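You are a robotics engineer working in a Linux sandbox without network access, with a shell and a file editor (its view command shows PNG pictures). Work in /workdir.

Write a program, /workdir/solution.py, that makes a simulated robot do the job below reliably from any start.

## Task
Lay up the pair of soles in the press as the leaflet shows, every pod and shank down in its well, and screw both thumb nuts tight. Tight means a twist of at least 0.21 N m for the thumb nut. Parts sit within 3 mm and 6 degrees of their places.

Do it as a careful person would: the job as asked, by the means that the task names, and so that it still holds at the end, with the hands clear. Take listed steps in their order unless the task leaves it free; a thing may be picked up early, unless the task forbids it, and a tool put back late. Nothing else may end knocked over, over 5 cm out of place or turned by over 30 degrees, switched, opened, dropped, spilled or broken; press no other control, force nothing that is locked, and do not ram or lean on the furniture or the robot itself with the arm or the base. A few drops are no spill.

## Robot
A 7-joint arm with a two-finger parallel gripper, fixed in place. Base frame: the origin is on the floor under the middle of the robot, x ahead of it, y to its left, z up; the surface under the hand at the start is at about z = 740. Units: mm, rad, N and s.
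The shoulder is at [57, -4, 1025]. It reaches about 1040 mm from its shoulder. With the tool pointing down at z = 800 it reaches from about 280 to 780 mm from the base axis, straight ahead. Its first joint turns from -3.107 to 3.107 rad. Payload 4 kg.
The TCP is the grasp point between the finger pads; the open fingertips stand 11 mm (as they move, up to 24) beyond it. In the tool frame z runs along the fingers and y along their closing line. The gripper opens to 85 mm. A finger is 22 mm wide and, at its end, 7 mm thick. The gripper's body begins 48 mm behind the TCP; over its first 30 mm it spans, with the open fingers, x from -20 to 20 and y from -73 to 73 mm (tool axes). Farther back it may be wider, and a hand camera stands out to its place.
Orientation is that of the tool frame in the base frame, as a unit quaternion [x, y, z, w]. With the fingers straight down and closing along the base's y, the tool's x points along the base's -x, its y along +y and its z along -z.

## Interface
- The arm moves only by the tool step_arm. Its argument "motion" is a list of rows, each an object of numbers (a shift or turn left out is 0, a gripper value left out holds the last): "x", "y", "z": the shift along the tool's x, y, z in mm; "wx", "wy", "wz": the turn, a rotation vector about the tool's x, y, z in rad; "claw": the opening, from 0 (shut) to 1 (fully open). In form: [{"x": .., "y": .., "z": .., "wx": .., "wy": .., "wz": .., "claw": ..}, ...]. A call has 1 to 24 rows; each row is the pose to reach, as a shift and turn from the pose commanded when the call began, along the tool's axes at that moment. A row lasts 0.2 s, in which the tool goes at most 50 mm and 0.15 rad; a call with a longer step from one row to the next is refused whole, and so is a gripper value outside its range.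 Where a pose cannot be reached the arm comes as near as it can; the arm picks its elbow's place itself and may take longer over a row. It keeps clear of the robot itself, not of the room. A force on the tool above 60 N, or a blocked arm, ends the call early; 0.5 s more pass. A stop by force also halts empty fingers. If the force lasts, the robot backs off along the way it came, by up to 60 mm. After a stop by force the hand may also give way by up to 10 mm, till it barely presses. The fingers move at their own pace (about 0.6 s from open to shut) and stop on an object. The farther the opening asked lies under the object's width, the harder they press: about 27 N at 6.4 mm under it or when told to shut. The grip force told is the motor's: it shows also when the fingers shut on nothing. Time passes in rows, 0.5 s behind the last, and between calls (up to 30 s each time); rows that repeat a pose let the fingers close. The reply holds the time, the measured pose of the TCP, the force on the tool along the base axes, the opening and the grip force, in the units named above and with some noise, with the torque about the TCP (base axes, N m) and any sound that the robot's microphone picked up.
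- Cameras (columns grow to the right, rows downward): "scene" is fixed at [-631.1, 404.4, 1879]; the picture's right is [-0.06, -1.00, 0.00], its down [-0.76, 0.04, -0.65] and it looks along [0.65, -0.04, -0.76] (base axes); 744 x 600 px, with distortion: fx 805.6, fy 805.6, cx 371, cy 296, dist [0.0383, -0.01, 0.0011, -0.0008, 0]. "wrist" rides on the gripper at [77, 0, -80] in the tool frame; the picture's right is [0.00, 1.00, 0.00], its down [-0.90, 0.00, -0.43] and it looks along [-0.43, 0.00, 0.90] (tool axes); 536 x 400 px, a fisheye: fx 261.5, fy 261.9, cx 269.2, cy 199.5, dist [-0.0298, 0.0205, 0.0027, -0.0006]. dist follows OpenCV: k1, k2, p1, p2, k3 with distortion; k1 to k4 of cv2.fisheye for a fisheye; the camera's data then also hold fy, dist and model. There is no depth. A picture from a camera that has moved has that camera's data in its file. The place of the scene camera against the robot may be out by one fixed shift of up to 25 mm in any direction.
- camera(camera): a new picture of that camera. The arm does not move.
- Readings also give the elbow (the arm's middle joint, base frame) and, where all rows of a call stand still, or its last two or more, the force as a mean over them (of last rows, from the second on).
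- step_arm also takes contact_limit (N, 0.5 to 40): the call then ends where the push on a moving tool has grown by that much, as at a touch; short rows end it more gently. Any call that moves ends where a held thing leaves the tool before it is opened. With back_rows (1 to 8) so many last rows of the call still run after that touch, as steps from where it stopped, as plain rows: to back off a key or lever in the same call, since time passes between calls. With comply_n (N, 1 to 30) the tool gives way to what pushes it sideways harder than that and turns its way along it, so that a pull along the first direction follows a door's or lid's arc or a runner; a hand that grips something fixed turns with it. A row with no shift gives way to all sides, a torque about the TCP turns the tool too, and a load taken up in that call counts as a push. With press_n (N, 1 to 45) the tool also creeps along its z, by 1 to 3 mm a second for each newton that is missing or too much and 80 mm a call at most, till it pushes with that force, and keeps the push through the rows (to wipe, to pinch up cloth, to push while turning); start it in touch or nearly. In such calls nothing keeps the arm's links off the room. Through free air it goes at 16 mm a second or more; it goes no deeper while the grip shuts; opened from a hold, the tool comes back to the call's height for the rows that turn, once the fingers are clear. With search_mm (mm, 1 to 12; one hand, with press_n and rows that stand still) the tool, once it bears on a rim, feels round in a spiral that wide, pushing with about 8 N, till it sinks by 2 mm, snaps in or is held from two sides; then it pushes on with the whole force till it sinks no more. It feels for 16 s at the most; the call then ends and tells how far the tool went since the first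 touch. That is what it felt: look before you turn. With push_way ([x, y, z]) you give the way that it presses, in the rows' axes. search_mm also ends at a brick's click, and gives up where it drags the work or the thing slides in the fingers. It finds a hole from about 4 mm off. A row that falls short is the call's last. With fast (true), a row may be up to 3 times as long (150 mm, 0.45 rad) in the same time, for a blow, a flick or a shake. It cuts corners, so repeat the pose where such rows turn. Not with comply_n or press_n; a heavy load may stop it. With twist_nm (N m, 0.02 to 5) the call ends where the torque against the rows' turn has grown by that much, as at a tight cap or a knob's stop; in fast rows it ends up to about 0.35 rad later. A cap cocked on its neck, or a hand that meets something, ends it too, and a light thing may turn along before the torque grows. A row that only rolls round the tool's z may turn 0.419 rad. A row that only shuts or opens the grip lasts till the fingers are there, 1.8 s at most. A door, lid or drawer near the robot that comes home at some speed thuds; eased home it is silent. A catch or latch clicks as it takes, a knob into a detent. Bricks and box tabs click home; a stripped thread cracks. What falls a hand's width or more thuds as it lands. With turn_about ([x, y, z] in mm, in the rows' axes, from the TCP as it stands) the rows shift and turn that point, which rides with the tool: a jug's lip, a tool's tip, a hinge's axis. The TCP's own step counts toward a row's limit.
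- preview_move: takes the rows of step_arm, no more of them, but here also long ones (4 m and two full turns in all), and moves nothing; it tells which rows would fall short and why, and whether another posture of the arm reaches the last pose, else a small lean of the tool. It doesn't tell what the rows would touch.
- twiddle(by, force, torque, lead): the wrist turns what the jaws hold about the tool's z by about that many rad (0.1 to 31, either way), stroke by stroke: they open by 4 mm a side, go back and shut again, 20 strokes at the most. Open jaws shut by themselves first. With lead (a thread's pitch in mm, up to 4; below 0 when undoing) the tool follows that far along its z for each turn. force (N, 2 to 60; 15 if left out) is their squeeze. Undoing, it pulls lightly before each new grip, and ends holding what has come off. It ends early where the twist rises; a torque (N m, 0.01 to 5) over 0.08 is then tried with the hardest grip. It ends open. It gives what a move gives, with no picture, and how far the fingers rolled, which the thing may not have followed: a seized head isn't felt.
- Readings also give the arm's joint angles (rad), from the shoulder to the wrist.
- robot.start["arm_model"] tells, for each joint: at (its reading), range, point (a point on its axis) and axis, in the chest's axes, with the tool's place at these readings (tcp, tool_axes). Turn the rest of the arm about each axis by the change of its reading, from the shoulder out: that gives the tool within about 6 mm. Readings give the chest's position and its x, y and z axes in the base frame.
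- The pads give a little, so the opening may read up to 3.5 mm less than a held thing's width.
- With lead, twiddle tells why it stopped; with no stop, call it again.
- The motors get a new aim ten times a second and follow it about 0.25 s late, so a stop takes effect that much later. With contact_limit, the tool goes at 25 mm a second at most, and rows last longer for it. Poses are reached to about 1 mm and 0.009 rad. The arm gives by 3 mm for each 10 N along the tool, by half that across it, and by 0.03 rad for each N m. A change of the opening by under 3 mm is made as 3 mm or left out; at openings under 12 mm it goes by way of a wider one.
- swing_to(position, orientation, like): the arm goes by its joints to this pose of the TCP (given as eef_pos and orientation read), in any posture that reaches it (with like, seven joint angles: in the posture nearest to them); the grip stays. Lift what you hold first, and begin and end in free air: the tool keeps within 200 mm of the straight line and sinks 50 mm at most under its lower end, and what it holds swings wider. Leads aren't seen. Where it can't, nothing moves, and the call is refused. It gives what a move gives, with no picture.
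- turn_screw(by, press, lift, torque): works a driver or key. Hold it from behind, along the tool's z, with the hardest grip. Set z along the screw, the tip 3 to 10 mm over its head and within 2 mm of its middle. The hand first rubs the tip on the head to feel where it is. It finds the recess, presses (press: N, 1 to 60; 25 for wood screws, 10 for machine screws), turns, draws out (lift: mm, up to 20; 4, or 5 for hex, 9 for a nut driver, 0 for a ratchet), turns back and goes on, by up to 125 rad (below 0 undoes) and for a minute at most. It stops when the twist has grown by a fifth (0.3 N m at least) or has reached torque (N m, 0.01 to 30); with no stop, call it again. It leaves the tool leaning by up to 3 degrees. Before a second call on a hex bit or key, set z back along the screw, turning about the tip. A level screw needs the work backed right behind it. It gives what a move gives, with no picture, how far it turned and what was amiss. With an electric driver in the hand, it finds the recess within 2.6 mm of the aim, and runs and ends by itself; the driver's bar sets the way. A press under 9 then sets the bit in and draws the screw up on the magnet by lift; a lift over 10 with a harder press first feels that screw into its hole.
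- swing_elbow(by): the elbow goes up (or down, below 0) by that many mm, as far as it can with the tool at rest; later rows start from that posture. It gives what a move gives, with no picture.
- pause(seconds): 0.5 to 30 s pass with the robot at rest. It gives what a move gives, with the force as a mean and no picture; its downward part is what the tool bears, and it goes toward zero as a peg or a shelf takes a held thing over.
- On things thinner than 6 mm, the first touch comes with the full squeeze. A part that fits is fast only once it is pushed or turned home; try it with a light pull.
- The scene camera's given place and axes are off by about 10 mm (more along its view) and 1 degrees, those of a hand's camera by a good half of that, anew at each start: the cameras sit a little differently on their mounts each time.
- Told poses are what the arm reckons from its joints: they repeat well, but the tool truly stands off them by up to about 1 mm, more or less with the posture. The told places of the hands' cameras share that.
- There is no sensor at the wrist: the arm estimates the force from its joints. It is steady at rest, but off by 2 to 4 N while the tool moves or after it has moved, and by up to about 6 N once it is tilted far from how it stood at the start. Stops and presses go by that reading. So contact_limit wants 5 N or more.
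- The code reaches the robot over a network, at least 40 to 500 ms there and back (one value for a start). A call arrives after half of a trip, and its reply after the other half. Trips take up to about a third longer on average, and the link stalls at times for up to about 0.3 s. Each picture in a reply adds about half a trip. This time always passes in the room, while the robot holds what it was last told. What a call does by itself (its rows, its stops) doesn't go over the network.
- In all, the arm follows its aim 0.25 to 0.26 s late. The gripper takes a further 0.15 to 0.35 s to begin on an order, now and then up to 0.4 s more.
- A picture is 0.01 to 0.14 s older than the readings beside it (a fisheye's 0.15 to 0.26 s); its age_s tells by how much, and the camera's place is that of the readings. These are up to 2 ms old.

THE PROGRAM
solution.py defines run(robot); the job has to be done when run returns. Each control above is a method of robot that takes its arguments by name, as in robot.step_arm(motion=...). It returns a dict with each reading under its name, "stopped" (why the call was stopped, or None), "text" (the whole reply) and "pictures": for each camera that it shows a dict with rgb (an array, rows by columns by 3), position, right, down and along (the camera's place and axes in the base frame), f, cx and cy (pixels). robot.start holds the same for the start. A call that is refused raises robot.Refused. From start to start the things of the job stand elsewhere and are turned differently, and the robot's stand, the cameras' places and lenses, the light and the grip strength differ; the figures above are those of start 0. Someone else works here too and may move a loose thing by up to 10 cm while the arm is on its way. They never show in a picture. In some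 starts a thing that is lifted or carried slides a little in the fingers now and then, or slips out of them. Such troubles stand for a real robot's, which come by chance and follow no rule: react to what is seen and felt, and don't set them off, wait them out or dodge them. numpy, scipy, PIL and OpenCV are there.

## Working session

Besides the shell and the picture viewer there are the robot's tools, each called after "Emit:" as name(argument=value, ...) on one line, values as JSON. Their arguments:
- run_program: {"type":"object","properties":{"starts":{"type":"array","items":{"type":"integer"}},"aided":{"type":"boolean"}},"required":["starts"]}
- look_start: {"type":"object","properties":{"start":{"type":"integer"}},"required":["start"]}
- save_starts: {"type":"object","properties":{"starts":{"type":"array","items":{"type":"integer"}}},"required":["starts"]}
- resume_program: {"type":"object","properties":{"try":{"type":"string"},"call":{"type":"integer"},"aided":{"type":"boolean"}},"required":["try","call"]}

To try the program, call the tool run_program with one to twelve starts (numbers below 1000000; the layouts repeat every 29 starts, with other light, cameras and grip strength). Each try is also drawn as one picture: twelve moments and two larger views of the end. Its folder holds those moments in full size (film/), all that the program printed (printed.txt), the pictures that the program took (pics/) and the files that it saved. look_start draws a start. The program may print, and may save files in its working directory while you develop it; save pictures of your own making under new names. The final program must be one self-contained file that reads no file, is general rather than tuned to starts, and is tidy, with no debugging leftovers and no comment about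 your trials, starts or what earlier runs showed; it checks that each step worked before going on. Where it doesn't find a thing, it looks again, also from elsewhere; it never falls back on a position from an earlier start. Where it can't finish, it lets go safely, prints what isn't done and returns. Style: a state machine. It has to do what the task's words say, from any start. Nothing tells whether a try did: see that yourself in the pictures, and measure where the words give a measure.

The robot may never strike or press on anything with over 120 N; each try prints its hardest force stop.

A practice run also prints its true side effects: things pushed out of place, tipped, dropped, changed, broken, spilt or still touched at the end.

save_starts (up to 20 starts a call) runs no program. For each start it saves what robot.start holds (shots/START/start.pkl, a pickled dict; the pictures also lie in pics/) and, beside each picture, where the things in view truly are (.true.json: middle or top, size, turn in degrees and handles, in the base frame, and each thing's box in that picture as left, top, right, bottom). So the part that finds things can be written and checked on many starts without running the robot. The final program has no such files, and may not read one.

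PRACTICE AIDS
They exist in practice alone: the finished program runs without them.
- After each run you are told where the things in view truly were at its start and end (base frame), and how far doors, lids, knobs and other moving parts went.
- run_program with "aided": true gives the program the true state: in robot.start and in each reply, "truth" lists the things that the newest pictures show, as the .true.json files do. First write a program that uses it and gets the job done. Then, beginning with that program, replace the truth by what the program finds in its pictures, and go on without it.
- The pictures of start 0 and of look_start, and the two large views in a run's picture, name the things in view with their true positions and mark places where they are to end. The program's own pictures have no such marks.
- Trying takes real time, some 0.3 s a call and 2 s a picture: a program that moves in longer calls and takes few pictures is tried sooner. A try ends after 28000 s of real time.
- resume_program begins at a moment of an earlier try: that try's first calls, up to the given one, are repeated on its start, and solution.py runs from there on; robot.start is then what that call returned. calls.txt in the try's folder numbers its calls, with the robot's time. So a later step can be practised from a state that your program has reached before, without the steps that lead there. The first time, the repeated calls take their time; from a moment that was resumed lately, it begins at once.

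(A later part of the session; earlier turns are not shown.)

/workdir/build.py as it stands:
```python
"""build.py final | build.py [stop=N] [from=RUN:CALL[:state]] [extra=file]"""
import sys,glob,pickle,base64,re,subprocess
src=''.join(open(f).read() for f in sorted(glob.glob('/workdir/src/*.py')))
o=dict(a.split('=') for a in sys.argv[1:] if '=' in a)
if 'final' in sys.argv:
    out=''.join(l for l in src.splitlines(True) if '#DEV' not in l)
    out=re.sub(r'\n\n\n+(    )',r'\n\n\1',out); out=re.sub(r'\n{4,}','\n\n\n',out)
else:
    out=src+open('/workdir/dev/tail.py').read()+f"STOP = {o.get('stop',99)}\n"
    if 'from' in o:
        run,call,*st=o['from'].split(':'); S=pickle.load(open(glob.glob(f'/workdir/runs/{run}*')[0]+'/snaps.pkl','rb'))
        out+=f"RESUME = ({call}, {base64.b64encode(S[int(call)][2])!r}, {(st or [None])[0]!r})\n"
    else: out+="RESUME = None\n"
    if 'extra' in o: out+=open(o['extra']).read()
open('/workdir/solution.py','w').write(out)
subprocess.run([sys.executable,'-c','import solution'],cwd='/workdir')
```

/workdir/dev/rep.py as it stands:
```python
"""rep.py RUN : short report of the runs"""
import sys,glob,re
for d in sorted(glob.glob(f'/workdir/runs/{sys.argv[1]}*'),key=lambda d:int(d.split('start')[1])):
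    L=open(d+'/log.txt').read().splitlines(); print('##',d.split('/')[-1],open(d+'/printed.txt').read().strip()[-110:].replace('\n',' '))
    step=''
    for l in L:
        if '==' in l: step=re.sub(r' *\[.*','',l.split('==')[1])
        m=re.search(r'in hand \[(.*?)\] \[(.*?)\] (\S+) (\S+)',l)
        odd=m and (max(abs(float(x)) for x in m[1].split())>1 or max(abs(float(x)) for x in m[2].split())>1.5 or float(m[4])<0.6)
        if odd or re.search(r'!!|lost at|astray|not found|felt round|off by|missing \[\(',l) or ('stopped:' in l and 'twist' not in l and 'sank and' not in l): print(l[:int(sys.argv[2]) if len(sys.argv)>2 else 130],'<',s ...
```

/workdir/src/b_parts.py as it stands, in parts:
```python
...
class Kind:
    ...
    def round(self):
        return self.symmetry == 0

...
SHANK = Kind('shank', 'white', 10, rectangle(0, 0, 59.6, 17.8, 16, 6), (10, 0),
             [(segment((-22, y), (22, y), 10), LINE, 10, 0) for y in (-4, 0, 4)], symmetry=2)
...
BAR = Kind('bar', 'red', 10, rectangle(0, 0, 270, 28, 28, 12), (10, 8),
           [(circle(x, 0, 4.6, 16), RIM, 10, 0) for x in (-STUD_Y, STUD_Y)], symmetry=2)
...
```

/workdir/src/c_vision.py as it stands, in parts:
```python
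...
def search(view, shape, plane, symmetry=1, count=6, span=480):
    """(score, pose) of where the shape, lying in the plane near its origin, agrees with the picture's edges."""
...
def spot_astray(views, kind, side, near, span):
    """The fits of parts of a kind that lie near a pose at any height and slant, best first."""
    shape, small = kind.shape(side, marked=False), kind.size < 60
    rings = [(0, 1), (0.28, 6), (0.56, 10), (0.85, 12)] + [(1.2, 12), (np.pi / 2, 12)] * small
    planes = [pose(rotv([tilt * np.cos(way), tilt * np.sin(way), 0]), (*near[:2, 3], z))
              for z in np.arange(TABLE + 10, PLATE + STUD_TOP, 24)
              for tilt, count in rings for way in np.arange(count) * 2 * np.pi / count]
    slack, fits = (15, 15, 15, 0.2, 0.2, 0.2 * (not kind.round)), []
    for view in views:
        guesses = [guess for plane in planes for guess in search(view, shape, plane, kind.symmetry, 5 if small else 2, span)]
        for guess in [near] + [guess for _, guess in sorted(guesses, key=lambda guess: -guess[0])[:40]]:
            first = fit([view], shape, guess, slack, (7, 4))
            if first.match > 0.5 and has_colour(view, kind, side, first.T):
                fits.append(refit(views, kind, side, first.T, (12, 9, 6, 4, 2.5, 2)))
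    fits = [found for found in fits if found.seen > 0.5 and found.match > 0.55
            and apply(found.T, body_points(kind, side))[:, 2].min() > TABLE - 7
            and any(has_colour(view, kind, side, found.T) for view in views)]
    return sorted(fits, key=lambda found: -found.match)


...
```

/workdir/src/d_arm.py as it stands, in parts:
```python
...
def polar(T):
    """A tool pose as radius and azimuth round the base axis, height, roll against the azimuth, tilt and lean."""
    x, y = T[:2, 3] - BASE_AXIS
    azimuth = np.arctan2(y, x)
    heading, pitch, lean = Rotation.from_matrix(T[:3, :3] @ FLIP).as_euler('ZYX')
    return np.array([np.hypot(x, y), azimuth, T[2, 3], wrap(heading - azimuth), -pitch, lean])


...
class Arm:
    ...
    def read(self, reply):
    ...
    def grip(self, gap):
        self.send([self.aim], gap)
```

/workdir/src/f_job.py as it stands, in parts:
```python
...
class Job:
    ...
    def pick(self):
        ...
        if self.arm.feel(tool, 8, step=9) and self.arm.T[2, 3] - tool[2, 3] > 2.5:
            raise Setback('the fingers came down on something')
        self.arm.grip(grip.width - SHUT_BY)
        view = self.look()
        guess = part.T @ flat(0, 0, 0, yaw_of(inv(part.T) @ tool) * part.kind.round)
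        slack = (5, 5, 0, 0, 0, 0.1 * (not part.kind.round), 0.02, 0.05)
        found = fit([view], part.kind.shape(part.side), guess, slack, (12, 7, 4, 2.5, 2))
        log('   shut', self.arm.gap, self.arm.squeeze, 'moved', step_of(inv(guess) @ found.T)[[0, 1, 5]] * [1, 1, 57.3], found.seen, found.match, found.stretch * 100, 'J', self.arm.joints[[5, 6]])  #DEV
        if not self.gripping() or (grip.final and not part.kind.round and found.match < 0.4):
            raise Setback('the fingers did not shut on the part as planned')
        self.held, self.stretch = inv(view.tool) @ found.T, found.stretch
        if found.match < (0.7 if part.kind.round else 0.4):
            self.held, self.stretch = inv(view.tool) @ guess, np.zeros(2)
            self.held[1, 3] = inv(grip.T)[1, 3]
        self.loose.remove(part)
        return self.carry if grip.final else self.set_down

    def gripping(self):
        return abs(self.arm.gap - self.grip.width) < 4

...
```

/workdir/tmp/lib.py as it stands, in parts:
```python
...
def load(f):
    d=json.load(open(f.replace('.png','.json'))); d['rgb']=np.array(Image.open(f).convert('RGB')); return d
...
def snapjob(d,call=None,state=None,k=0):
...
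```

```bash
cd /workdir && python - <<'E'
from dev.ed import *
sub('src/f_job.py', """        if not self.gripping() or (grip.final and not part.kind.round and found.match < 0.4):
""", """        least = max(0.87 - 0.1 * len(self.setbacks), 0.4) if part.kind in (BAR, SHANK) else 0.4
        if not self.gripping() or (grip.final and not part.kind.round and found.match < least):
""")
sub('src/c_vision.py', """        guesses = [guess for plane in planes for guess in search(view, shape, plane, kind.symmetry, 5 if small else 2, span)]
""", """        guesses = [guess for plane in planes
                   for guess in search(view, shape, plane, kind.symmetry, 5 if small else 2, span)]
""")
E
python build.py
```

```text
(no output)
```

Emit:
run_program(starts=[124,125,126,127,128,129,130,131,132,133,134,135])

```text
start 124: the program ran to its end; ended at 1169 s after 432 calls; force stops 0; side effects: none; picture: runs/040_start124/film.png
truly, at the start (base frame, mm): left outsole middle [288.0, 563.0, 744.0], turned -43.0 degrees; left midsole middle [675.0, 202.0, 748.0], turned -44.0 degrees; left press board middle [54.0, 708.0, 752.0], turned 92.0 degrees; yellow heel pod middle [85.0, 539.0, 745.0], turned -54.0 degrees; red ball pod middle [149.0, 419.0, 745.0], turned 173.0 degrees; green small pod middle [100.0, 439.0, 745.0], turned -38.0 degrees; green small pod middle [187.0, 455.0, 745.0], turned 162.0 degrees; white arch shank middle [-15.0, 570.0, 745.0], turned -140.0 degrees; right outsole middle [540.0, 251.0, 744.0], turned -58.0 degrees; right midsole middle [324.0, 829.0, 748.0], turned -108.0 degrees; right press board middle [742.0, 117.0, 752.0], turned -46.0 degrees; yellow heel pod middle [546.0, 71.0, 745.0], turned -150.0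 degrees; red ball pod middle [844.0, 30.0, 745.0], turned 120.0 degrees; green small pod middle [710.0, -27.0, 745.0], turned -48.0 degrees; green small pod middle [416.0, 121.0, 745.0], turned 103.0 degrees; white arch shank middle [761.0, 18.0, 745.0], turned 91.0 degrees
truly, at the end (base frame, mm): left outsole middle [391.0, 463.0, 756.0], turned -45.0 degrees; left midsole middle [392.0, 464.0, 768.0], turned -45.0 degrees; left press board middle [391.0, 464.0, 789.0], turned -45.0 degrees; right outsole middle [469.0, 385.0, 756.0], turned -45.0 degrees; right midsole middle [469.0, 386.0, 768.0], turned -45.0 degrees; right press board middle [469.0, 385.0, 789.0], turned -45.0 degrees; red clamp bar middle [425.0, 417.0, 807.0], turned -45.0 degrees; thumb nut middle [341.0, 502.0, 819.0], turned 88.0 degrees; thumb nut middle [509.0, 334.0, 819.0], turned -58.0 degrees; leaflet middle [696.0, 505.0, 873.0], turned -44.0 degrees
Done: the soles are laid up and both nuts are tight.

start 125: the program ran to its end; ended at 1298 s after 460 calls; force stops 0; side effects: none; picture: runs/040_start125/film.png
truly, at the start (base frame, mm): left outsole middle [388.0, 615.0, 744.0], turned 139.0 degrees; left midsole middle [720.0, 217.0, 748.0], turned -43.0 degrees; left press board middle [154.0, 790.0, 752.0], turned -161.0 degrees; yellow heel pod middle [168.0, 564.0, 745.0], turned -78.0 degrees; red ball pod middle [277.0, 506.0, 745.0], turned 19.0 degrees; green small pod middle [102.0, 639.0, 745.0], turned -92.0 degrees; green small pod middle [211.0, 462.0, 745.0], turned -82.0 degrees; white arch shank middle [82.0, 543.0, 745.0], turned 62.0 degrees; right outsole middle [655.0, 294.0, 744.0], turned -43.0 degrees; right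 midsole middle [306.0, 687.0, 748.0], turned -40.0 degrees; right press board middle [957.0, 209.0, 752.0], turned 103.0 degrees; yellow heel pod middle [508.0, 94.0, 745.0], turned -158.0 degrees; red ball pod middle [770.0, -29.0, 745.0], turned -47.0 degrees; green small pod middle [479.0, 250.0, 745.0], turned 43.0 degrees; green small pod middle [658.0, 47.0, 745.0], turned -79.0 degrees; white arch shank middle [730.0, 33.0, 745.0], turned -113.0 degrees
truly, at the end (base frame, mm): left outsole middle [463.0, 463.0, 756.0], turned -46.0 degrees; left midsole middle [462.0, 463.0, 768.0], turned -45.0 degrees; left press board middle [463.0, 463.0, 789.0], turned -45.0 degrees; right outsole middle [540.0, 385.0, 756.0], turned -45.0 degrees; right midsole middle [540.0, 385.0, 768.0], turned -45.0 degrees; right press board middle [540.0, 385.0, 789.0], turned -45.0 degrees; red clamp bar middle [495.0, 419.0, 807.0], turned -45.0 degrees; thumb nut middle [411.0, 502.0, 819.0], turned -169.0 degrees; thumb nut middle [580.0, 334.0, 819.0], turned -76.0 degrees; leaflet middle [772.0, 580.0, 873.0], turned -39.0 degrees
Done: the soles are laid up and both nuts are tight.

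start 126: the program ran to its end; ended at 1213 s after 384 calls; force stops 0; side effects: none; picture: runs/040_start126/film.png
truly, at the start (base frame, mm): left outsole middle [560.0, 251.0, 744.0], turned -88.0 degrees; left midsole middle [576.0, -276.0, 748.0], turned -92.0 degrees; left press board middle [380.0, 548.0, 752.0], turned 167.0 degrees; yellow heel pod middle [346.0, 264.0, 745.0], turned -61.0 degrees; red ball pod middle [508.0, 536.0, 745.0], turned -49.0 degrees; green small pod middle [346.0, 404.0, 745.0], turned 173.0 degrees; green small pod middle [343.0, 358.0, 745.0], turned 19.0 degrees; white arch shank middle [432.0, 367.0, 745.0], turned 18.0 degrees; right outsole middle [560.0, -161.0, 744.0], turned -92.0 degrees; right midsole middle [606.0, 399.0, 748.0], turned -85.0 degrees; right press board middle [637.0, -434.0, 752.0], turned 55.0 degrees; yellow heel pod middle [348.0, -178.0, 745.0], turned -12.0 degrees; red ball pod middle [406.0, -201.0, 745.0], turned -145.0 degrees; green small pod middle [425.0, -352.0, 745.0], turned -147.0 degrees; green small pod middle [408.0, -499.0, 745.0], turned -130.0 degrees; white arch shank middle [411.0, -298.0, 745.0], turned -103.0 degrees
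truly, at the end (base frame, mm): left outsole middle [555.0, 100.0, 756.0], turned -90.0 degrees; left midsole middle [555.0, 100.0, 768.0], turned -90.0 degrees; left press board middle [555.0, 100.0, 789.0], turned -90.0 degrees; right outsole middle [555.0, -9.0, 756.0], turned -90.0 degrees; right midsole middle [555.0, -10.0, 768.0], turned -90.0 degrees; right press board middle [555.0, -10.0, 789.0], turned -90.0 degrees; red clamp bar middle [545.0, 44.0, 807.0], turned -90.0 degrees; thumb nut middle [546.0, 164.0, 819.0], turned -158.0 degrees; thumb nut middle [546.0, -74.0, 819.0], turned 112.0 degrees; leaflet middle [807.0, 48.0, 873.0], turned -83.0 degrees
Done: the soles are laid up and both nuts are tight.

start 127: the program ran to its end; ended at 1190 s after 423 calls; force stops 0; side effects: none; picture: runs/040_start127/film.png
truly, at the start (base frame, mm): left outsole middle [608.0, 345.0, 744.0], turned -95.0 degrees; left midsole middle [615.0, -237.0, 748.0], turned -91.0 degrees; left press board middle [622.0, 629.0, 752.0], turned 143.0 degrees; yellow heel pod middle [458.0, 436.0, 745.0], turned -117.0 degrees; red ball pod middle [389.0, 494.0, 745.0], turned -66.0 degrees; green small pod middle [381.0, 660.0, 745.0], turned -28.0 degrees; green small pod middle [478.0, 599.0, 745.0], turned 130.0 degrees; white arch shank middle [473.0, 540.0, 745.0], turned -88.0 degrees; right outsole middle [616.0, -95.0, 744.0], turned -116.0 degrees; right midsole middle [610.0, 464.0, 748.0], turned -89.0 degrees; right press board middle [668.0, -363.0, 752.0], turned -86.0 degrees; yellow heel pod middle [449.0, -53.0, 745.0], turned 64.0 degrees; red ball pod middle [500.0, -314.0, 745.0], turned -24.0 degrees; green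 small pod middle [375.0, -239.0, 745.0], turned 14.0 degrees; green small pod middle [378.0, 97.0, 745.0], turned 175.0 degrees; white arch shank middle [461.0, -216.0, 745.0], turned 140.0 degrees
truly, at the end (base frame, mm): left outsole middle [604.0, 200.0, 756.0], turned -90.0 degrees; left midsole middle [604.0, 201.0, 768.0], turned -90.0 degrees; left press board middle [605.0, 201.0, 789.0], turned -90.0 degrees; right outsole middle [605.0, 91.0, 756.0], turned -90.0 degrees; right midsole middle [605.0, 91.0, 768.0], turned -90.0 degrees; right press board middle [604.0, 90.0, 789.0], turned -90.0 degrees; red clamp bar middle [596.0, 144.0, 807.0], turned -90.0 degrees; thumb nut middle [596.0, 264.0, 819.0], turned -147.0 degrees; thumb nut middle [596.0, 26.0, 819.0], turned 42.0 degrees; leaflet middle [893.0, 138.0, 873.0], turned -85.0 degrees
Done: the soles are laid up and both nuts are tight.

start 128: the program ran to its end; ended at 1213 s after 434 calls; force stops 0; side effects: none; picture: runs/040_start128/film.png
truly, at the start (base frame, mm): left outsole middle [610.0, 257.0, 744.0], turned -96.0 degrees; left midsole middle [706.0, -268.0, 748.0], turned -87.0 degrees; left press board middle [728.0, 535.0, 752.0], turned -3.0 degrees; yellow heel pod middle [424.0, 146.0, 745.0], turned 46.0 degrees; red ball pod middle [506.0, 491.0, 745.0], turned 84.0 degrees; green small pod middle [388.0, 265.0, 745.0], turned 57.0 degrees; green small pod middle [393.0, 212.0, 745.0], turned -15.0 degrees; white arch shank middle [396.0, 521.0, 745.0], turned 22.0 degrees; right outsole middle [650.0, -162.0, 744.0], turned -89.0 degrees; right midsole middle [610.0, 364.0, 748.0], turned -89.0 degrees; right press board middle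 [657.0, -457.0, 752.0], turned -166.0 degrees; yellow heel pod middle [417.0, -277.0, 745.0], turned -22.0 degrees; red ball pod middle [400.0, -469.0, 745.0], turned 8.0 degrees; green small pod middle [365.0, -298.0, 745.0], turned -161.0 degrees; green small pod middle [488.0, -154.0, 745.0], turned -3.0 degrees; white arch shank middle [412.0, -383.0, 745.0], turned 10.0 degrees
truly, at the end (base frame, mm): left outsole middle [605.0, 100.0, 756.0], turned -90.0 degrees; left midsole middle [604.0, 100.0, 768.0], turned -90.0 degrees; left press board middle [604.0, 100.0, 789.0], turned -90.0 degrees; right outsole middle [605.0, -10.0, 756.0], turned -90.0 degrees; right midsole middle [605.0, -9.0, 768.0], turned -90.0 degrees; right press board middle [605.0, -10.0, 789.0], turned -90.0 degrees; red clamp bar middle [597.0, 44.0, 807.0], turned 90.0 degrees; thumb nut middle [596.0, 164.0, 819.0], turned -128.0 degrees; thumb nut middle [596.0, -74.0, 819.0], turned -7.0 degrees; leaflet middle [865.0, 119.0, 873.0], turned -88.0 degrees
Done: the soles are laid up and both nuts are tight.

start 129: the program ran to its end; ended at 1244 s after 422 calls; force stops 0; side effects: none; picture: runs/040_start129/film.png
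truly, at the start (base frame, mm): left outsole middle [600.0, 362.0, 744.0], turned -89.0 degrees; left midsole middle [678.0, -166.0, 748.0], turned 90.0 degrees; left press board middle [638.0, 584.0, 752.0], turned -92.0 degrees; yellow heel pod middle [430.0, 457.0, 745.0], turned 176.0 degrees; red ball pod middle [496.0, 581.0, 745.0], turned -19.0 degrees; green small pod middle [399.0, 647.0, 745.0], turned -117.0 degrees; green small pod middle [744.0, 671.0, 745.0], turned -150.0 degrees; white arch shank middle [414.0, 571.0, 745.0], turned -124.0 degrees; right outsole middle [557.0, -61.0, 744.0], turned -96.0 degrees; right midsole middle [587.0, 474.0, 748.0], turned -90.0 degrees; right press board middle [623.0, -350.0, 752.0], turned 139.0 degrees; yellow heel pod middle [395.0, -58.0, 745.0], turned -57.0 degrees; red ball pod middle [401.0, -275.0, 745.0], turned -66.0 degrees; green small pod middle [463.0, -311.0, 745.0], turned -76.0 degrees; green small pod middle [507.0, -198.0, 745.0], turned 95.0 degrees; white arch shank middle [408.0, -381.0, 745.0], turned 130.0 degrees
truly, at the end (base frame, mm): left outsole middle [605.0, 199.0, 756.0], turned -90.0 degrees; left midsole middle [605.0, 199.0, 768.0], turned -90.0 degrees; left press board middle [605.0, 200.0, 789.0], turned -90.0 degrees; right outsole middle [604.0, 90.0, 756.0], turned -90.0 degrees; right midsole middle [604.0, 90.0, 768.0], turned -90.0 degrees; right press board middle [604.0, 89.0, 789.0], turned -90.0 degrees; red clamp bar middle [596.0, 144.0, 807.0], turned -90.0 degrees; thumb nut middle [596.0, 264.0, 819.0], turned 71.0 degrees; thumb nut middle [596.0, 26.0, 819.0], turned -145.0 degrees; leaflet middle [899.0, 143.0, 873.0], turned -82.0 degrees
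Done: the soles are laid up and both nuts are tight.

start 130: the program ran to its end; ended at 1108 s after 401 calls; force stops 0; side effects: none; picture: runs/040_start130/film.png
truly, at the start (base frame, mm): left outsole middle [621.0, 246.0, 744.0], turned -90.0 degrees; left midsole middle [714.0, -269.0, 748.0], turned -88.0 degrees; left press board middle [708.0, 560.0, 752.0], turned -86.0 degrees; yellow heel pod middle [481.0, 463.0, 745.0], turned 104.0 degrees; red ball pod middle [463.0, 519.0, 745.0], turned -60.0 degrees; green small pod middle [465.0, 363.0, 745.0], turned 16.0 degrees; green small pod middle [422.0, 282.0, 745.0], turned -95.0 degrees; white arch shank middle [551.0, 461.0, 745.0], turned -61.0 degrees; right outsole middle [682.0, -168.0, 744.0], turned -88.0 degrees; right midsole middle [644.0, 376.0, 748.0], turned -91.0 degrees; right press board middle [765.0, -458.0, 752.0], turned 65.0 degrees; yellow heel pod middle [493.0, -104.0, 745.0], turned 98.0 degrees; red ball pod middle [423.0, -141.0, 745.0], turned -8.0 degrees; green small pod middle [522.0, -225.0, 745.0], turned 36.0 degrees; green small pod middle [458.0, -420.0, 745.0], turned 23.0 degrees; white arch shank middle [459.0, -218.0, 745.0], turned -127.0 degrees
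truly, at the end (base frame, mm): left outsole middle [655.0, 100.0, 756.0], turned -90.0 degrees; left midsole middle [654.0, 100.0, 768.0], turned -90.0 degrees; left press board middle [655.0, 100.0, 789.0], turned -90.0 degrees; right outsole middle [655.0, -9.0, 756.0], turned -90.0 degrees; right midsole middle [654.0, -9.0, 768.0], turned -90.0 degrees; right press board middle [654.0, -10.0, 789.0], turned -90.0 degrees; red clamp bar middle [646.0, 45.0, 807.0], turned -90.0 degrees; thumb nut middle [646.0, 164.0, 819.0], turned 110.0 degrees; thumb nut middle [646.0, -74.0, 819.0], turned -91.0 degrees; leaflet middle [952.0, 135.0, 873.0], turned -86.0 degrees
Done: the soles are laid up and both nuts are tight.

start 131: the program ran to its end; ended at 1182 s after 419 calls; force stops 0; side effects: none; picture: runs/040_start131/film.png
truly, at the start (base frame, mm): left outsole middle [235.0, 513.0, 744.0], turned -38.0 degrees; left midsole middle [623.0, 166.0, 748.0], turned -45.0 degrees; left press board middle [47.0, 738.0, 752.0], turned -134.0 degrees; yellow heel pod middle [23.0, 645.0, 745.0], turned -35.0 degrees; red ball pod middle [133.0, 387.0, 745.0], turned -151.0 degrees; green small pod middle [-52.0, 611.0, 745.0], turned 63.0 degrees; green small pod middle [-89.0, 579.0, 745.0], turned -110.0 degrees; white arch shank middle [15.0, 437.0, 745.0], turned 41.0 degrees; right outsole middle [567.0, 253.0, 744.0], turned -42.0 degrees; right midsole middle [117.0, 552.0, 748.0], turned -45.0 degrees; right press board middle [779.0, 62.0, 752.0], turned 22.0 degrees; yellow heel pod middle [402.0, 109.0, 745.0], turned 89.0 degrees; red ball pod middle [256.0, 333.0, 745.0], turned -128.0 degrees; green small pod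 middle [416.0, 185.0, 745.0], turned 10.0 degrees; green small pod middle [580.0, -100.0, 745.0], turned -158.0 degrees; white arch shank middle [569.0, -7.0, 745.0], turned 162.0 degrees
truly, at the end (base frame, mm): left outsole middle [356.0, 428.0, 756.0], turned -45.0 degrees; left midsole middle [355.0, 427.0, 768.0], turned -45.0 degrees; left press board middle [356.0, 428.0, 789.0], turned -45.0 degrees; right outsole middle [433.0, 349.0, 756.0], turned -45.0 degrees; right midsole middle [433.0, 349.0, 768.0], turned -45.0 degrees; right press board middle [433.0, 350.0, 789.0], turned -45.0 degrees; red clamp bar middle [390.0, 382.0, 807.0], turned -45.0 degrees; thumb nut middle [305.0, 467.0, 819.0], turned -93.0 degrees; thumb nut middle [474.0, 298.0, 819.0], turned 157.0 degrees; leaflet middle [586.0, 599.0, 873.0], turned -55.0 degrees
Done: the soles are laid up and both nuts are tight.

start 132: the program ran to its end; ended at 1410 s after 443 calls; force stops 0; side effects: none; picture: runs/040_start132/film.png
truly, at the start (base frame, mm): left outsole middle [610.0, 201.0, 744.0], turned -88.0 degrees; left midsole middle [605.0, -323.0, 748.0], turned -92.0 degrees; left press board middle [673.0, 469.0, 752.0], turned -61.0 degrees; yellow heel pod middle [513.0, 298.0, 745.0], turned 5.0 degrees; red ball pod middle [488.0, 532.0, 745.0], turned 49.0 degrees; green small pod middle [460.0, 410.0, 745.0], turned 171.0 degrees; green small pod middle [436.0, 347.0, 745.0], turned -142.0 degrees; white arch shank middle [426.0, 285.0, 745.0], turned -30.0 degrees; right outsole middle [605.0, -214.0, 744.0], turned -94.0 degrees; right midsole middle [771.0, 305.0, 748.0], turned 86.0 degrees; right press board middle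 [746.0, -483.0, 752.0], turned -123.0 degrees; yellow heel pod middle [450.0, -283.0, 745.0], turned 71.0 degrees; red ball pod middle [464.0, -434.0, 745.0], turned -64.0 degrees; green small pod middle [414.0, -177.0, 745.0], turned 92.0 degrees; green small pod middle [371.0, -292.0, 745.0], turned -127.0 degrees; white arch shank middle [505.0, -501.0, 745.0], turned -179.0 degrees
truly, at the end (base frame, mm): left outsole middle [605.0, 49.0, 756.0], turned -91.0 degrees; left midsole middle [604.0, 51.0, 768.0], turned -90.0 degrees; left press board middle [605.0, 51.0, 789.0], turned -90.0 degrees; right outsole middle [605.0, -60.0, 756.0], turned -90.0 degrees; right midsole middle [604.0, -59.0, 768.0], turned -90.0 degrees; right press board middle [604.0, -60.0, 789.0], turned -90.0 degrees; red clamp bar middle [597.0, -4.0, 807.0], turned 90.0 degrees; thumb nut middle [596.0, 114.0, 819.0], turned -160.0 degrees; thumb nut middle [596.0, -124.0, 819.0], turned 107.0 degrees; leaflet middle [887.0, -31.0, 873.0], turned -87.0 degrees
Done: the soles are laid up and both nuts are tight.

start 133: the program ran to its end; ended at 1271 s after 392 calls; force stops 0; side effects: none; picture: runs/040_start133/film.png
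truly, at the start (base frame, mm): left outsole middle [306.0, 595.0, 744.0], turned -42.0 degrees; left midsole middle [625.0, 167.0, 748.0], turned -46.0 degrees; left press board middle [85.0, 767.0, 752.0], turned 111.0 degrees; yellow heel pod middle [133.0, 432.0, 745.0], turned -142.0 degrees; red ball pod middle [163.0, 296.0, 745.0], turned -58.0 degrees; green small pod middle [5.0, 477.0, 745.0], turned -100.0 degrees; green small pod middle [183.0, 368.0, 745.0], turned -30.0 degrees; white arch shank middle [-30.0, 667.0, 745.0], turned -129.0 degrees; right outsole middle [533.0, 222.0, 744.0], turned -49.0 degrees; right midsole middle [140.0, 605.0, 748.0], turned -55.0 degrees; right press board middle [701.0, 91.0, 752.0], turned -46.0 degrees; yellow heel pod middle [462.0, 78.0, 745.0], turned 143.0 degrees; red ball pod middle [556.0, 30.0, 745.0], turned 57.0 degrees; green small pod middle [676.0, -52.0, 745.0], turned 98.0 degrees; green small pod middle [405.0, 106.0, 745.0], turned -73.0 degrees; white arch shank middle [870.0, 125.0, 745.0], turned -91.0 degrees
truly, at the end (base frame, mm): left outsole middle [357.0, 427.0, 756.0], turned -45.0 degrees; left midsole middle [357.0, 428.0, 768.0], turned -45.0 degrees; left press board middle [357.0, 429.0, 789.0], turned -45.0 degrees; right outsole middle [435.0, 349.0, 756.0], turned -45.0 degrees; right midsole middle [435.0, 349.0, 768.0], turned -45.0 degrees; right press board middle [435.0, 349.0, 789.0], turned -45.0 degrees; red clamp bar middle [389.0, 383.0, 807.0], turned 135.0 degrees; thumb nut middle [305.0, 467.0, 819.0], turned -75.0 degrees; thumb nut middle [474.0, 298.0, 819.0], turned -119.0 degrees; leaflet middle [572.0, 660.0, 873.0], turned -48.0 degrees
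Done: the soles are laid up and both nuts are tight.

start 134: the program ran to its end; ended at 1110 s after 420 calls; force stops 0; side effects: none; picture: runs/040_start134/film.png
truly, at the start (base frame, mm): left outsole middle [587.0, 356.0, 744.0], turned -84.0 degrees; left midsole middle [595.0, -180.0, 748.0], turned -93.0 degrees; left press board middle [560.0, 572.0, 752.0], turned -89.0 degrees; yellow heel pod middle [570.0, 716.0, 745.0], turned -139.0 degrees; red ball pod middle [328.0, 601.0, 745.0], turned -107.0 degrees; green small pod middle [492.0, 652.0, 745.0], turned -47.0 degrees; green small pod middle [429.0, 657.0, 745.0], turned 46.0 degrees; white arch shank middle [375.0, 531.0, 745.0], turned -110.0 degrees; right outsole middle [587.0, -56.0, 744.0], turned -101.0 degrees; right midsole middle [575.0, 476.0, 748.0], turned -90.0 degrees; right press board middle [560.0, -282.0, 752.0], turned -91.0 degrees; yellow heel pod middle [410.0, -314.0, 745.0], turned 142.0 degrees; red ball pod middle [587.0, -401.0, 745.0], turned 123.0 degrees; green small pod middle [416.0, 15.0, 745.0], turned -102.0 degrees; green small pod middle [436.0, -396.0, 745.0], turned 104.0 degrees; white arch shank middle [371.0, -99.0, 745.0], turned 48.0 degrees
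truly, at the end (base frame, mm): left outsole middle [554.0, 200.0, 756.0], turned -90.0 degrees; left midsole middle [554.0, 201.0, 768.0], turned -90.0 degrees; left press board middle [555.0, 200.0, 789.0], turned -90.0 degrees; right outsole middle [554.0, 90.0, 756.0], turned -89.0 degrees; right midsole middle [554.0, 90.0, 768.0], turned -90.0 degrees; right press board middle [554.0, 90.0, 789.0], turned -90.0 degrees; red clamp bar middle [546.0, 145.0, 807.0], turned -90.0 degrees; thumb nut middle [546.0, 264.0, 819.0], turned -4.0 degrees; thumb nut middle [546.0, 26.0, 819.0], turned 70.0 degrees; leaflet middle [865.0, 68.0, 873.0], turned -89.0 degrees
Done: the soles are laid up and both nuts are tight.

start 135: the program ran to its end; ended at 1242 s after 396 calls; force stops 0; side effects: none; picture: runs/040_start135/film.png
truly, at the start (base frame, mm): left outsole middle [560.0, 257.0, 744.0], turned -89.0 degrees; left midsole middle [560.0, -274.0, 748.0], turned -91.0 degrees; left press board middle [699.0, 539.0, 752.0], turned 123.0 degrees; yellow heel pod middle [346.0, 282.0, 745.0], turned -84.0 degrees; red ball pod middle [453.0, 545.0, 745.0], turned -55.0 degrees; green small pod middle [422.0, 214.0, 745.0], turned -111.0 degrees; green small pod middle [403.0, 284.0, 745.0], turned -145.0 degrees; white arch shank middle [397.0, 439.0, 745.0], turned 0.0 degrees; right outsole middle [547.0, -165.0, 744.0], turned -97.0 degrees; right midsole middle [557.0, 384.0, 748.0], turned -88.0 degrees; right press board middle [510.0, -453.0, 752.0], turned 47.0 degrees; yellow heel pod middle [339.0, -184.0, 745.0], turned -83.0 degrees; red ball pod middle [350.0, -273.0, 745.0], turned -165.0 degrees; green small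 pod middle [336.0, -377.0, 745.0], turned 140.0 degrees; green small pod middle [416.0, -279.0, 745.0], turned 127.0 degrees; white arch shank middle [404.0, -193.0, 745.0], turned -6.0 degrees
truly, at the end (base frame, mm): left outsole middle [554.0, 99.0, 756.0], turned -90.0 degrees; left midsole middle [555.0, 99.0, 768.0], turned -90.0 degrees; left press board middle [554.0, 100.0, 789.0], turned -90.0 degrees; right outsole middle [554.0, -10.0, 756.0], turned -90.0 degrees; right midsole middle [555.0, -10.0, 768.0], turned -90.0 degrees; right press board middle [554.0, -10.0, 789.0], turned -90.0 degrees; red clamp bar middle [546.0, 46.0, 807.0], turned -90.0 degrees; thumb nut middle [546.0, 164.0, 819.0], turned -151.0 degrees; thumb nut middle [546.0, -74.0, 819.0], turned -100.0 degrees; leaflet middle [819.0, -34.0, 873.0], turned -83.0 degrees
Done: the soles are laid up and both nuts are tight.
```

```bash
cd /workdir && python dev/rep.py 040 150 | grep -v "felt round\|off by\|   stopped: stopped\|in hand" | sed 's/the commanded pose is now the measured one//' | head -100
```

```text
## 040_start124 Done: the soles are laid up and both nuts are tight.
 45 !! setback in set_down stopped in row 10: the held thing left the tool;  <  shank (right)
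 45    lost at [ -50.1 -425.4   22.9   -0.2   -0.   -43.7] 52.8 <  shank (right)
## 040_start125 Done: the soles are laid up and both nuts are tight.
 43 !! setback in pick the part is not under the hand <  shank (right)
 47 !! setback in carry stopped in row 11: the held thing left the tool;  <  shank (right)
 47    lost at [ -90.7 -239.9    9.1    0.    -0.2  137.1] 11.2 <  shank (right)
 50    astray at ([-92.0, -312.0, -12.0, 0.0, 0.0, 117.6], 1.0) ([-92.0, -312.0, -12.0, 0.0, 0.0, 117.6], 1.0) <  shank (right)
108 !! setback in align the part has tipped in the fingers <  press board (left)
## 040_start126 Done: the soles are laid up and both nuts are tight.
113    stopped: it turns too hard, or the strokes slip, at about 0.24 N m force [-0.9 -0.2 -0.6] z 841.6 <  thumb nut (right)
## 040_start127 Done: the soles are laid up and both nuts are tight.
 49 !! setback in pick the part is not under the hand <  yellow heel pod (right)
## 040_start128 Done: the soles are laid up and both nuts are tight.
 29 !! setback in pick the part is not under the hand <  midsole (right)
 43 !! setback in carry stopped in row 13: the held thing left the tool;  <  shank (right)
 43    lost at [ -90.3 -303.2    5.5    0.4    0.3  129.6] 11.1 <  shank (right)
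 92 !! setback in set_down stopped in row 13: the held thing left the tool;  <  press board (left)
 92    lost at [-28.1 406.2  12.8   0.   -0.1  87.5] 60.9 <  press board (left)
119 !! setback in carry stopped in row 10: the held thing left the tool;  <  thumb nut (left)
119    lost at [-70.4 169.7  60.    0.   -0.2  21.8] 22.5 <  thumb nut (left)
## 040_start129 Done: the soles are laid up and both nuts are tight.
 58 !! setback in pick the part is not under the hand <  red ball pod (left)
## 040_start130 Done: the soles are laid up and both nuts are tight.
103 !! setback in carry stopped in row 6: the held thing left the tool;  <  bar
103    lost at [-176.3   35.2   37.    -0.1    0.1   91.9] 17.7 <  bar
## 040_start131 Done: the soles are laid up and both nuts are tight.
 15 !! setback in pick the part is not under the hand <  outsole (left)
105 !! setback in pick the part is not under the hand <  press board (right)
## 040_start132 Done: the soles are laid up and both nuts are tight.
 22 !! setback in seek the arm fell short <  midsole (left)
 22 !! setback in recover the arm fell short <  midsole (left)
 25    astray at ([0.5, -318.8, -12.0, 0.0, 0.0, -1.8], 1.0) ([0.5, -318.8, -12.0, 0.0, 0.0, -1.8], 1.0) <  midsole (left)
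105 !! setback in carry stopped in row 10: the held thing left the tool;  <  press board (right)
105    lost at [ -99.3 -359.     1.9    0.2   -0.4  -38.5] 26. <  press board (right)
## 040_start133 Done: the soles are laid up and both nuts are tight.
## 040_start134 Done: the soles are laid up and both nuts are tight.
 14 !! setback in pick the part is not under the hand <  outsole (left)
## 040_start135 Done: the soles are laid up and both nuts are tight.
 34 !! setback in pick the part is not under the hand <  shank (left)
```

```bash
cd /workdir && grep -B9 -A12 "setback in seek the arm fell" runs/040_start132/log.txt | grep -v "^chest" | cut -c1-200; tail -14 runs/040_start126/log.txt | cut -c1-150; for d in runs/039* runs/040*; do echo ${d:14} $(grep -A3 "== thumb nut (right)" $d/log.txt | grep shut | tail -1| awk '{print $4}') $(grep "twiddle 8" $d/log.txt | awk '{printf "%s:%s ", $4, $5}'); done; cat > tmp/t64.py <<'E'
exec(open('/workdir/tmp/lib.py').read())
for k in (0,1):
    j=snapjob('runs/040_start132',state='recover',k=k); print(polar(j.arm.T),j.arm.joints)
j=snapjob('runs/040_start132',state='seek',k=2); print(polar(j.arm.T),j.arm.joints)
E
python tmp/t64.py
```

```text
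 20    goal cost 0.03 0.
 21    in hand [-0.09  0.08 -0.11] [-0.01 -0.05  0.05] 0.7 0.99
 21    seat -0.03 [ 0.81 -0.52 -0.03  0.02 -0.02 -0.09] [0.  0.5 2.4]
 22    lies [1.2  0.29 0.   0.4 ] 1. 0.94
 22 == midsole (left) [   1.5 -318.8  -12.     0.     0.    -1.8] r 635.29
 22    off by [  9.23 -50.56   7.72   0.     0.     0.  ] t of reach, approached as far as the arm can: row 12 (row 12: joint 1 at its end (1 is at the shoulder); short by 16.0 mm and 0.0 rad)
joints allow a turn about the tool's z of: [4.363, -1.571]
 22 !! setback in seek the arm fell short
 22    off by [-2.31 -3.11 18.18 -0.    0.   -0.01] 210.1]
out of reach, approached as far as the arm can: row 5 (row 5: joint 1 at its end (1 is at the shoulder); short by 13.0 mm and 0.0 rad)
joints allow a turn about the tool's z of: [4.363, -1.745]
 22    off by [-0.62 -3.23  9.45 -0.01  0.   -0.01] 1201.2]
out of reach, approached as far as the arm can: row 3 (row 3: joint 1 at its end (1 is at the shoulder); short by 6.0 mm and 0.0 rad)
joints allow a turn about the tool's z of: [4.363, -1.745]
 22 !! setback in recover the arm fell short
 22    off by [-35.07  -2.87 195.87  -0.01   0.    -0.01] 194.0]
110    twiddle 12 0.06 12.01 5 None 44.4
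110    twiddle 12 0.06 12.01 5 None 44.4
110    twiddle 10.16 0.06 10.16 6 None 44.4
111    lies [-0.57  0.15  0.28  0.  ] 1. 0.83
112    stopped: the twist at the wrist rose to the torque asked for force [-1.4  0.1  0.3] z 841.1
112    twiddle 8 0.06 3.63 4 None 44.4
113    stopped: it turns too hard, or the strokes slip, at about 0.24 N m force [-0.9 -0.2 -0.6] z 841.6
113    twiddle 8 0.3 3.61 4 None 45.1
114    stopped: the twist at the wrist rose to the torque asked for force [-0.5  0.   0.1] z 842.5
114    twiddle 8 0.3 3.82 4 None 44.4
115    stopped: the twist at the wrist rose to the torque asked for force [-0.7  0.3  0.6] z 842.7
115    twiddle 8 0.26 0.54 2 None 44.4
116    stopped: the twist at the wrist rose to the torque asked for force [ 0.  -0.4  0.1] z 842.5
116    twiddle 8 0.26 0.02 2 None 44.4
112 38.7 0.06:3.21 0.3:3.89 0.3:0.04 0.26:0.04
113 22.6 0.06:2.9 0.3:4.17 0.3:1.64 0.26:0.37
114 25.8 0.06:3.54 0.3:6.13 0.3:0.04 0.26:1.52 0.26:1.17 0.26:0.38
115 23. 0.06:3.56 0.3:3.77 0.3:0.37 0.26:0.04
116 32.8 0.06:3.54 0.3:4.03 0.3:0.02 0.26:0.
117 35.1 0.06:2.65 0.3:3.67 0.3:0.19 0.26:0.04
118 16.9 0.06:3.33 0.3:3.72 0.3:0. 0.26:0.
119 16.6 0.06:4.59 0.3:3.72 0.3:0.02 0.26:0.02
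120 31. 0.06:3.02 0.3:3.72 0.3:0.02 0.26:0.04
121 23.2 0.06:3.42 0.3:3.72 0.3:0.4 0.26:0.04
122 17.9 0.06:3.16 0.3:3.81 0.3:0.04 0.26:0.04
123 23.8 0.06:3.72 0.3:3.93 0.3:7.12 0.26:0.
124 27. 0.06:3.37 0.3:4. 0.3:0.02 0.26:0.3
125 32.9 0.06:3.37 0.3:3.81 0.3:0.02 0.26:0.49
126 21.1 0.06:3.63 0.3:3.61 0.3:3.82 0.26:0.54 0.26:0.02
127 22.7 0.06:3.54 0.3:4. 0.3:0.02 0.26:0.04
128 37.6 0.06:3.46 0.3:3.93 0.3:0.02 0.26:0.02
129 31. 0.06:2.9 0.3:3.54 0.3:0.02 0.26:0.02
130 27.6 0.06:2.81 0.3:3.82 0.3:0.02 0.26:0.04
131 36.9 0.06:2.86 0.3:3.72 0.3:0.02 0.26:0.17
132 35.2 0.06:2.65 0.3:3.72 0.3:0.02 0.26:0.02
133 35.9 0.06:3.14 0.3:4.17 0.3:0.19 0.26:0.
134 38.5 0.06:3.35 0.3:3.44 0.3:0.02 0.26:0.17
135 28.8 0.06:8.55 0.06:3.02 0.3:3.32 0.3:0.04 0.26:0.02
[580.046  -0.477 858.8     0.441   0.18    0.001] [-3.063 -1.276 -1.513  1.449 -1.459  1.623  1.342]
[579.651  -0.472 920.8     0.444   0.182  -0.006] [-3.061 -1.124 -1.557  1.377 -1.307  1.613  1.279]
[649.608   0.39  798.6    -1.266   0.52    0.   ] [ 0.927  1.1    0.679  1.152 -0.094  0.941 -1.415]
```

```bash
cd /workdir && grep -A24 "setback in recover the arm fell" runs/040_start132/log.txt | grep -v "^chest" | cut -c1-200;  cat > tmp/t64.py <<'E'
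exec(open('/workdir/tmp/lib.py').read())
S=pickle.load(open('runs/040_start132/snaps.pkl','rb'))
for c in list(S)[:20]:
    j=snapjob('runs/040_start132',c); print(c,S[c][0],polar(j.arm.T),j.arm.joints)
for d in sorted(glob.glob('runs/03[89]*')+glob.glob('runs/040*')):
    S=pickle.load(open(d+'/snaps.pkl','rb'))
    J=np.array([snapjob(d,c).arm.joints for c in S])
    print(d[5:],J[0].round(1),'J2min %.2f'%J[:,1].min(),'|J3| %.2f'%abs(J[1:,2]).max(),'|J5| %.2f'%abs(J[1:,4]).max(),'J6min %.2f'%J[:,5].min())
E
python tmp/t64.py
```

```text
 22 !! setback in recover the arm fell short
 22    off by [-35.07  -2.87 195.87  -0.01   0.    -0.01] 194.0]
out of reach, approached as far as the arm can: row 2 (row 2: joint 1 at its end (1 is at the shoulder); short by 10.0 mm and 0.0 rad)
joints allow a turn about the tool's z of: [4.189, -1.745]
 22    unwind from [ 469.68   -0.47 1150.7     0.44    0.18   -0.01] [-2.92 -0.65 -1.48  1.22 -0.86  1.82  1.13]
 22    unwound [ 429.78   -0.4  1230.9     0.34    0.32   -0.14] [-2.51 -0.51 -1.23  1.25 -0.72  1.72  0.94]
 22    unwound [ 393.3    -0.42 1284.5     0.28    0.46   -0.15] [-2.04 -0.33 -1.    1.27 -0.51  1.58  0.7 ]
 22    unwound [ 384.45   -0.5  1298.6     0.22    0.55   -0.05] [-1.78 -0.24 -0.77  1.31 -0.47  1.53  0.6 ]
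 22    unwound [ 411.52   -0.55 1269.9     0.15    0.53    0.06] [-1.24 -0.08 -0.45  1.34 -0.28  1.4   0.37]
 22    unwound [ 457.73   -0.54 1209.8     0.07    0.43    0.09] [-0.92  0.06 -0.28  1.37 -0.15  1.3   0.19]
 22    unwound [ 501.24   -0.47 1136.     -0.01    0.34    0.  ] [-0.49  0.2  -0.02  1.4   0.    1.2  -0.01]
 25    astray at ([0.5, -318.8, -12.0, 0.0, 0.0, -1.8], 1.0) ([0.5, -318.8, -12.0, 0.0, 0.0, -1.8], 1.0)
 25 == midsole (left) [   0.5 -318.8  -12.     0.     0.    -1.8] r 634.39
 27    confirm [   0.5 -319.2  -12.     0.     0.    -1.9] ([0.5, -318.9, -12.0, 0.0, 0.0, -1.9], 1.0)
 28    shut 53.5 35. moved [ 0.05 -0.6  -3.2 ] 0.77 1. [-0.52 -0.74] J [0.67 0.57]
 28    goal cost 0.02 0.
 29    in hand [-0.01  0.   -0.03] [ 0.04  0.01 -0.1 ] 0.77 1.
 29    seat 0.08 [-0.02  0.03  0.08  0.09 -0.05  0.15] [-1.1 -0.5  7. ]
 30    lies [-0.36  0.42  0.    0.09] 1. 0.95
 30    stage with [-0.48  0.52 -0.  ] 52 True
 30 == midsole (right) [167.4 312.  -12.    0.    0.  175.8] r 776.08
 32    confirm [167.1 311.  -12.    0.    0.  175.8] ([166.7, 311.0, -12.0, 0.0, 0.0, 175.9], 1.0)
 33    shut 54.8 29.4 moved [-0.92 -0.37  1.09] 0.48 1. [-0.02 -0.38] J [ 0.6  -0.66]
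0 find_press [ 400.79     0.059 1053.4      3.079    0.      -0.002] [-0.787  0.773 -1.676  1.548  0.77   1.658  2.297]
3 gauge [ 499.525    0.385 1050.       0.001    0.351    0.003] [-0.241  0.326 -0.834  1.632  0.347  0.955 -0.291]
13 find_leaflet [555.03   -0.061 891.8    -1.51    0.103   0.001] [-0.038  0.712 -0.058  1.335  0.157  1.1   -1.648]
15 survey [ 505.628   -0.01  1040.3      0.012    0.354    0.002] [-0.403  0.284 -0.504  1.646  0.197  0.897 -0.154]
25 seek [ 590.164    0.604 1039.8     -0.602    0.352   -0.   ] [-1.852 -1.141 -1.189  1.267 -1.283  1.686  0.129]
27 pick [547.713   0.385 862.4    -0.35    0.18   -0.001] [-2.066 -1.314 -1.412  1.581 -1.407  1.569  0.572]
32 carry [564.062   0.374 764.8    -0.341   0.182  -0.003] [-2.098 -1.463 -1.531  1.588 -1.559  1.456  0.585]
33 align [522.403   0.105 823.9    -0.073   0.178  -0.003] [-2.332 -1.323 -1.489  1.719 -1.457  1.508  0.96 ]
35 seat [521.995   0.105 815.3    -0.071   0.178  -0.005] [-2.332 -1.347 -1.489  1.728 -1.48   1.51   0.967]
37 check [522.66    0.105 777.     -0.07    0.18   -0.003] [-2.335 -1.401 -1.546  1.751 -1.548  1.461  0.988]
39 tick_off [521.917   0.106 834.6    -0.071   0.18   -0.003] [-2.33  -1.306 -1.478  1.716 -1.438  1.515  0.956]
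41 pick [545.999  -0.407 862.3     0.332   0.182   0.003] [-2.929 -1.23  -1.52   1.588 -1.405  1.571  1.312]
46 carry [564.24   -0.397 764.9     0.323   0.18    0.001] [-2.946 -1.386 -1.634  1.59  -1.562  1.463  1.323]
47 align [524.431  -0.124 824.2     0.09    0.178   0.003] [-2.587 -1.309 -1.508  1.714 -1.466  1.522  1.138]
49 seat [524.692  -0.123 814.6     0.089   0.178   0.003] [-2.587 -1.323 -1.522  1.719 -1.482  1.51   1.141]
51 check [524.32   -0.124 775.2     0.087   0.18    0.003] [-2.59  -1.381 -1.578  1.745 -1.55   1.461  1.166]
53 tick_off [524.332  -0.124 835.2     0.088   0.18    0.003] [-2.585 -1.29  -1.497  1.707 -1.447  1.529  1.131]
54 recover [580.046  -0.477 858.8     0.441   0.18    0.001] [-3.063 -1.276 -1.513  1.449 -1.459  1.623  1.342]
57 recover [579.651  -0.472 920.8     0.444   0.182  -0.006] [-3.061 -1.124 -1.557  1.377 -1.307  1.613  1.279]
67 hunt [ 501.242   -0.468 1136.      -0.008    0.342    0.004] [-0.489  0.199 -0.017  1.403  0.     1.197 -0.005]
038_start100 [ 1.1  0.3 -0.   1.5  0.   1.3  2. ] J2min 0.25 |J3| 1.15 |J5| 0.84 J6min 0.09
038_start101 [ 0.2  0.2  0.6  1.6 -0.1  1.3 -2.7] J2min 0.23 |J3| 0.81 |J5| 0.77 J6min 0.49
038_start102 [ 1.3  0.3 -0.   1.5  0.   1.3  1.9] J2min 0.21 |J3| 1.07 |J5| 0.84 J6min 0.21
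038_start103 [ 0.6  0.5 -0.1  1.2  0.   1.4  2.5] J2min 0.23 |J3| 1.11 |J5| 0.72 J6min 0.21
038_start104 [-0.5  0.4 -1.2  1.3  0.4  1.6  2.5] J2min 0.18 |J3| 1.09 |J5| 1.16 J6min 0.21
038_start105 [ 1.   0.1 -0.   1.6  0.   1.5  2.1] J2min 0.07 |J3| 1.16 |J5| 0.71 J6min 0.17
038_start106 [ 0.5  0.5 -0.2  1.3  0.1  1.4  2.5] J2min 0.17 |J3| 1.11 |J5| 0.87 J6min 0.33
038_start107 [ 0.1  0.3 -0.6  1.4  0.1  1.5  2.5] J2min 0.23 |J3| 1.06 |J5| 1.02 J6min 0.30
038_start108 [ 0.9  0.3 -0.   1.5  0.   1.3  2.2] J2min 0.15 |J3| 1.24 |J5| 0.78 J6min 0.26
038_start109 [-0.2  0.5  0.6  1.3 -0.3  1.5 -2.4] J2min 0.01 |J3| 1.31 |J5| 1.05 J6min 0.21
038_start110 [ 0.2  0.5  0.8  1.4 -0.3  1.4 -2.6] J2min 0.16 |J3| 1.03 |J5| 0.97 J6min 0.35
038_start111 [-0.4  0.5  0.4  1.3 -0.2  1.4 -2.4] J2min 0.12 |J3| 0.98 |J5| 1.01 J6min 0.24
039_start112 [ 2.2 -0.8  1.4  1.7  0.8  1.6  2.3] J2min -0.79 |J3| 2.39 |J5| 0.68 J6min 0.23
039_start113 [ 1.   0.3  0.   1.4 -0.   1.5  2.2] J2min 0.20 |J3| 1.28 |J5| 1.07 J6min 0.28
039_start114 [ 0.6  0.3 -0.2  1.6  0.   1.3  2.4] J2min 0.23 |J3| 0.96 |J5| 0.88 J6min 0.33
039_start115 [-0.4  0.4 -1.1  1.6  0.3  1.4  2.5] J2min 0.25 |J3| 1.04 |J5| 0.93 J6min 0.37
039_start116 [ 0.3  0.5 -0.4  1.3  0.2  1.4  2.5] J2min 0.23 |J3| 1.08 |J5| 0.96 J6min 0.54
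039_start117 [ 1.3  0.3  0.   1.5 -0.   1.3  1.9] J2min 0.25 |J3| 1.23 |J5| 1.11 J6min 0.50
039_start118 [-0.3  0.4 -1.1  1.4  0.4  1.5  2.4] J2min 0.25 |J3| 1.24 |J5| 1.01 J6min 0.39
039_start119 [ 0.1  0.5 -0.7  1.1  0.3  1.6  2.5] J2min 0.23 |J3| 1.07 |J5| 0.89 J6min 0.31
039_start120 [ 1.   0.3 -0.   1.5  0.   1.4  2.1] J2min 0.24 |J3| 1.19 |J5| 0.74 J6min 0.25
039_start121 [-0.8  0.4 -1.2  1.4  0.4  1.6  2.7] J2min 0.17 |J3| 1.36 |J5| 1.09 J6min 0.15
039_start122 [ 0.   0.2 -0.7  1.5  0.1  1.4  2.5] J2min 0.01 |J3| 1.28 |J5| 1.02 J6min 0.21
039_start123 [ 1.1  0.2  0.   1.5 -0.   1.4  2.1] J2min 0.21 |J3| 1.16 |J5| 0.77 J6min 0.29
040_start124 [-0.4  0.3 -1.   1.6  0.2  1.4  2.5] J2min 0.24 |J3| 1.25 |J5| 1.31 J6min 0.44
040_start125 [ 1.5  0.1 -0.   1.6  0.   1.4  1.6] J2min 0.14 |J3| 1.24 |J5| 0.69 J6min -0.02
040_start126 [ 0.8  0.4  0.   1.4 -0.   1.3  2.4] J2min 0.21 |J3| 1.22 |J5| 0.75 J6min 0.29
040_start127 [ 0.6  0.2 -0.1  1.4  0.   1.5  2.5] J2min 0.23 |J3| 1.03 |J5| 0.67 J6min 0.29
040_start128 [ 0.5  0.2 -0.2  1.5  0.1  1.4  2.4] J2min 0.21 |J3| 0.98 |J5| 0.72 J6min 0.38
040_start129 [ 0.1  0.2  0.5  1.6 -0.1  1.3 -2.8] J2min 0.24 |J3| 1.18 |J5| 1.36 J6min 0.21
040_start130 [ 1.   0.2 -0.   1.6  0.   1.3  2.1] J2min 0.24 |J3| 1.11 |J5| 0.77 J6min 0.45
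040_start131 [ 1.3  0.3 -0.   1.4  0.   1.4  1.9] J2min 0.21 |J3| 1.07 |J5| 0.84 J6min 0.21
040_start132 [-0.8  0.8 -1.7  1.5  0.8  1.7  2.3] J2min -1.46 |J3| 1.63 |J5| 1.56 J6min 0.20
040_start133 [ 1.   0.3 -0.1  1.4  0.   1.5  2.1] J2min 0.20 |J3| 1.00 |J5| 0.78 J6min 0.21
040_start134 [ 0.9  0.3  0.   1.4 -0.   1.5  2.2] J2min 0.25 |J3| 1.20 |J5| 0.74 J6min 0.31
040_start135 [ 0.7  0.3 -0.1  1.6  0.   1.3  2.3] J2min 0.17 |J3| 1.11 |J5| 0.76 J6min 0.33
```

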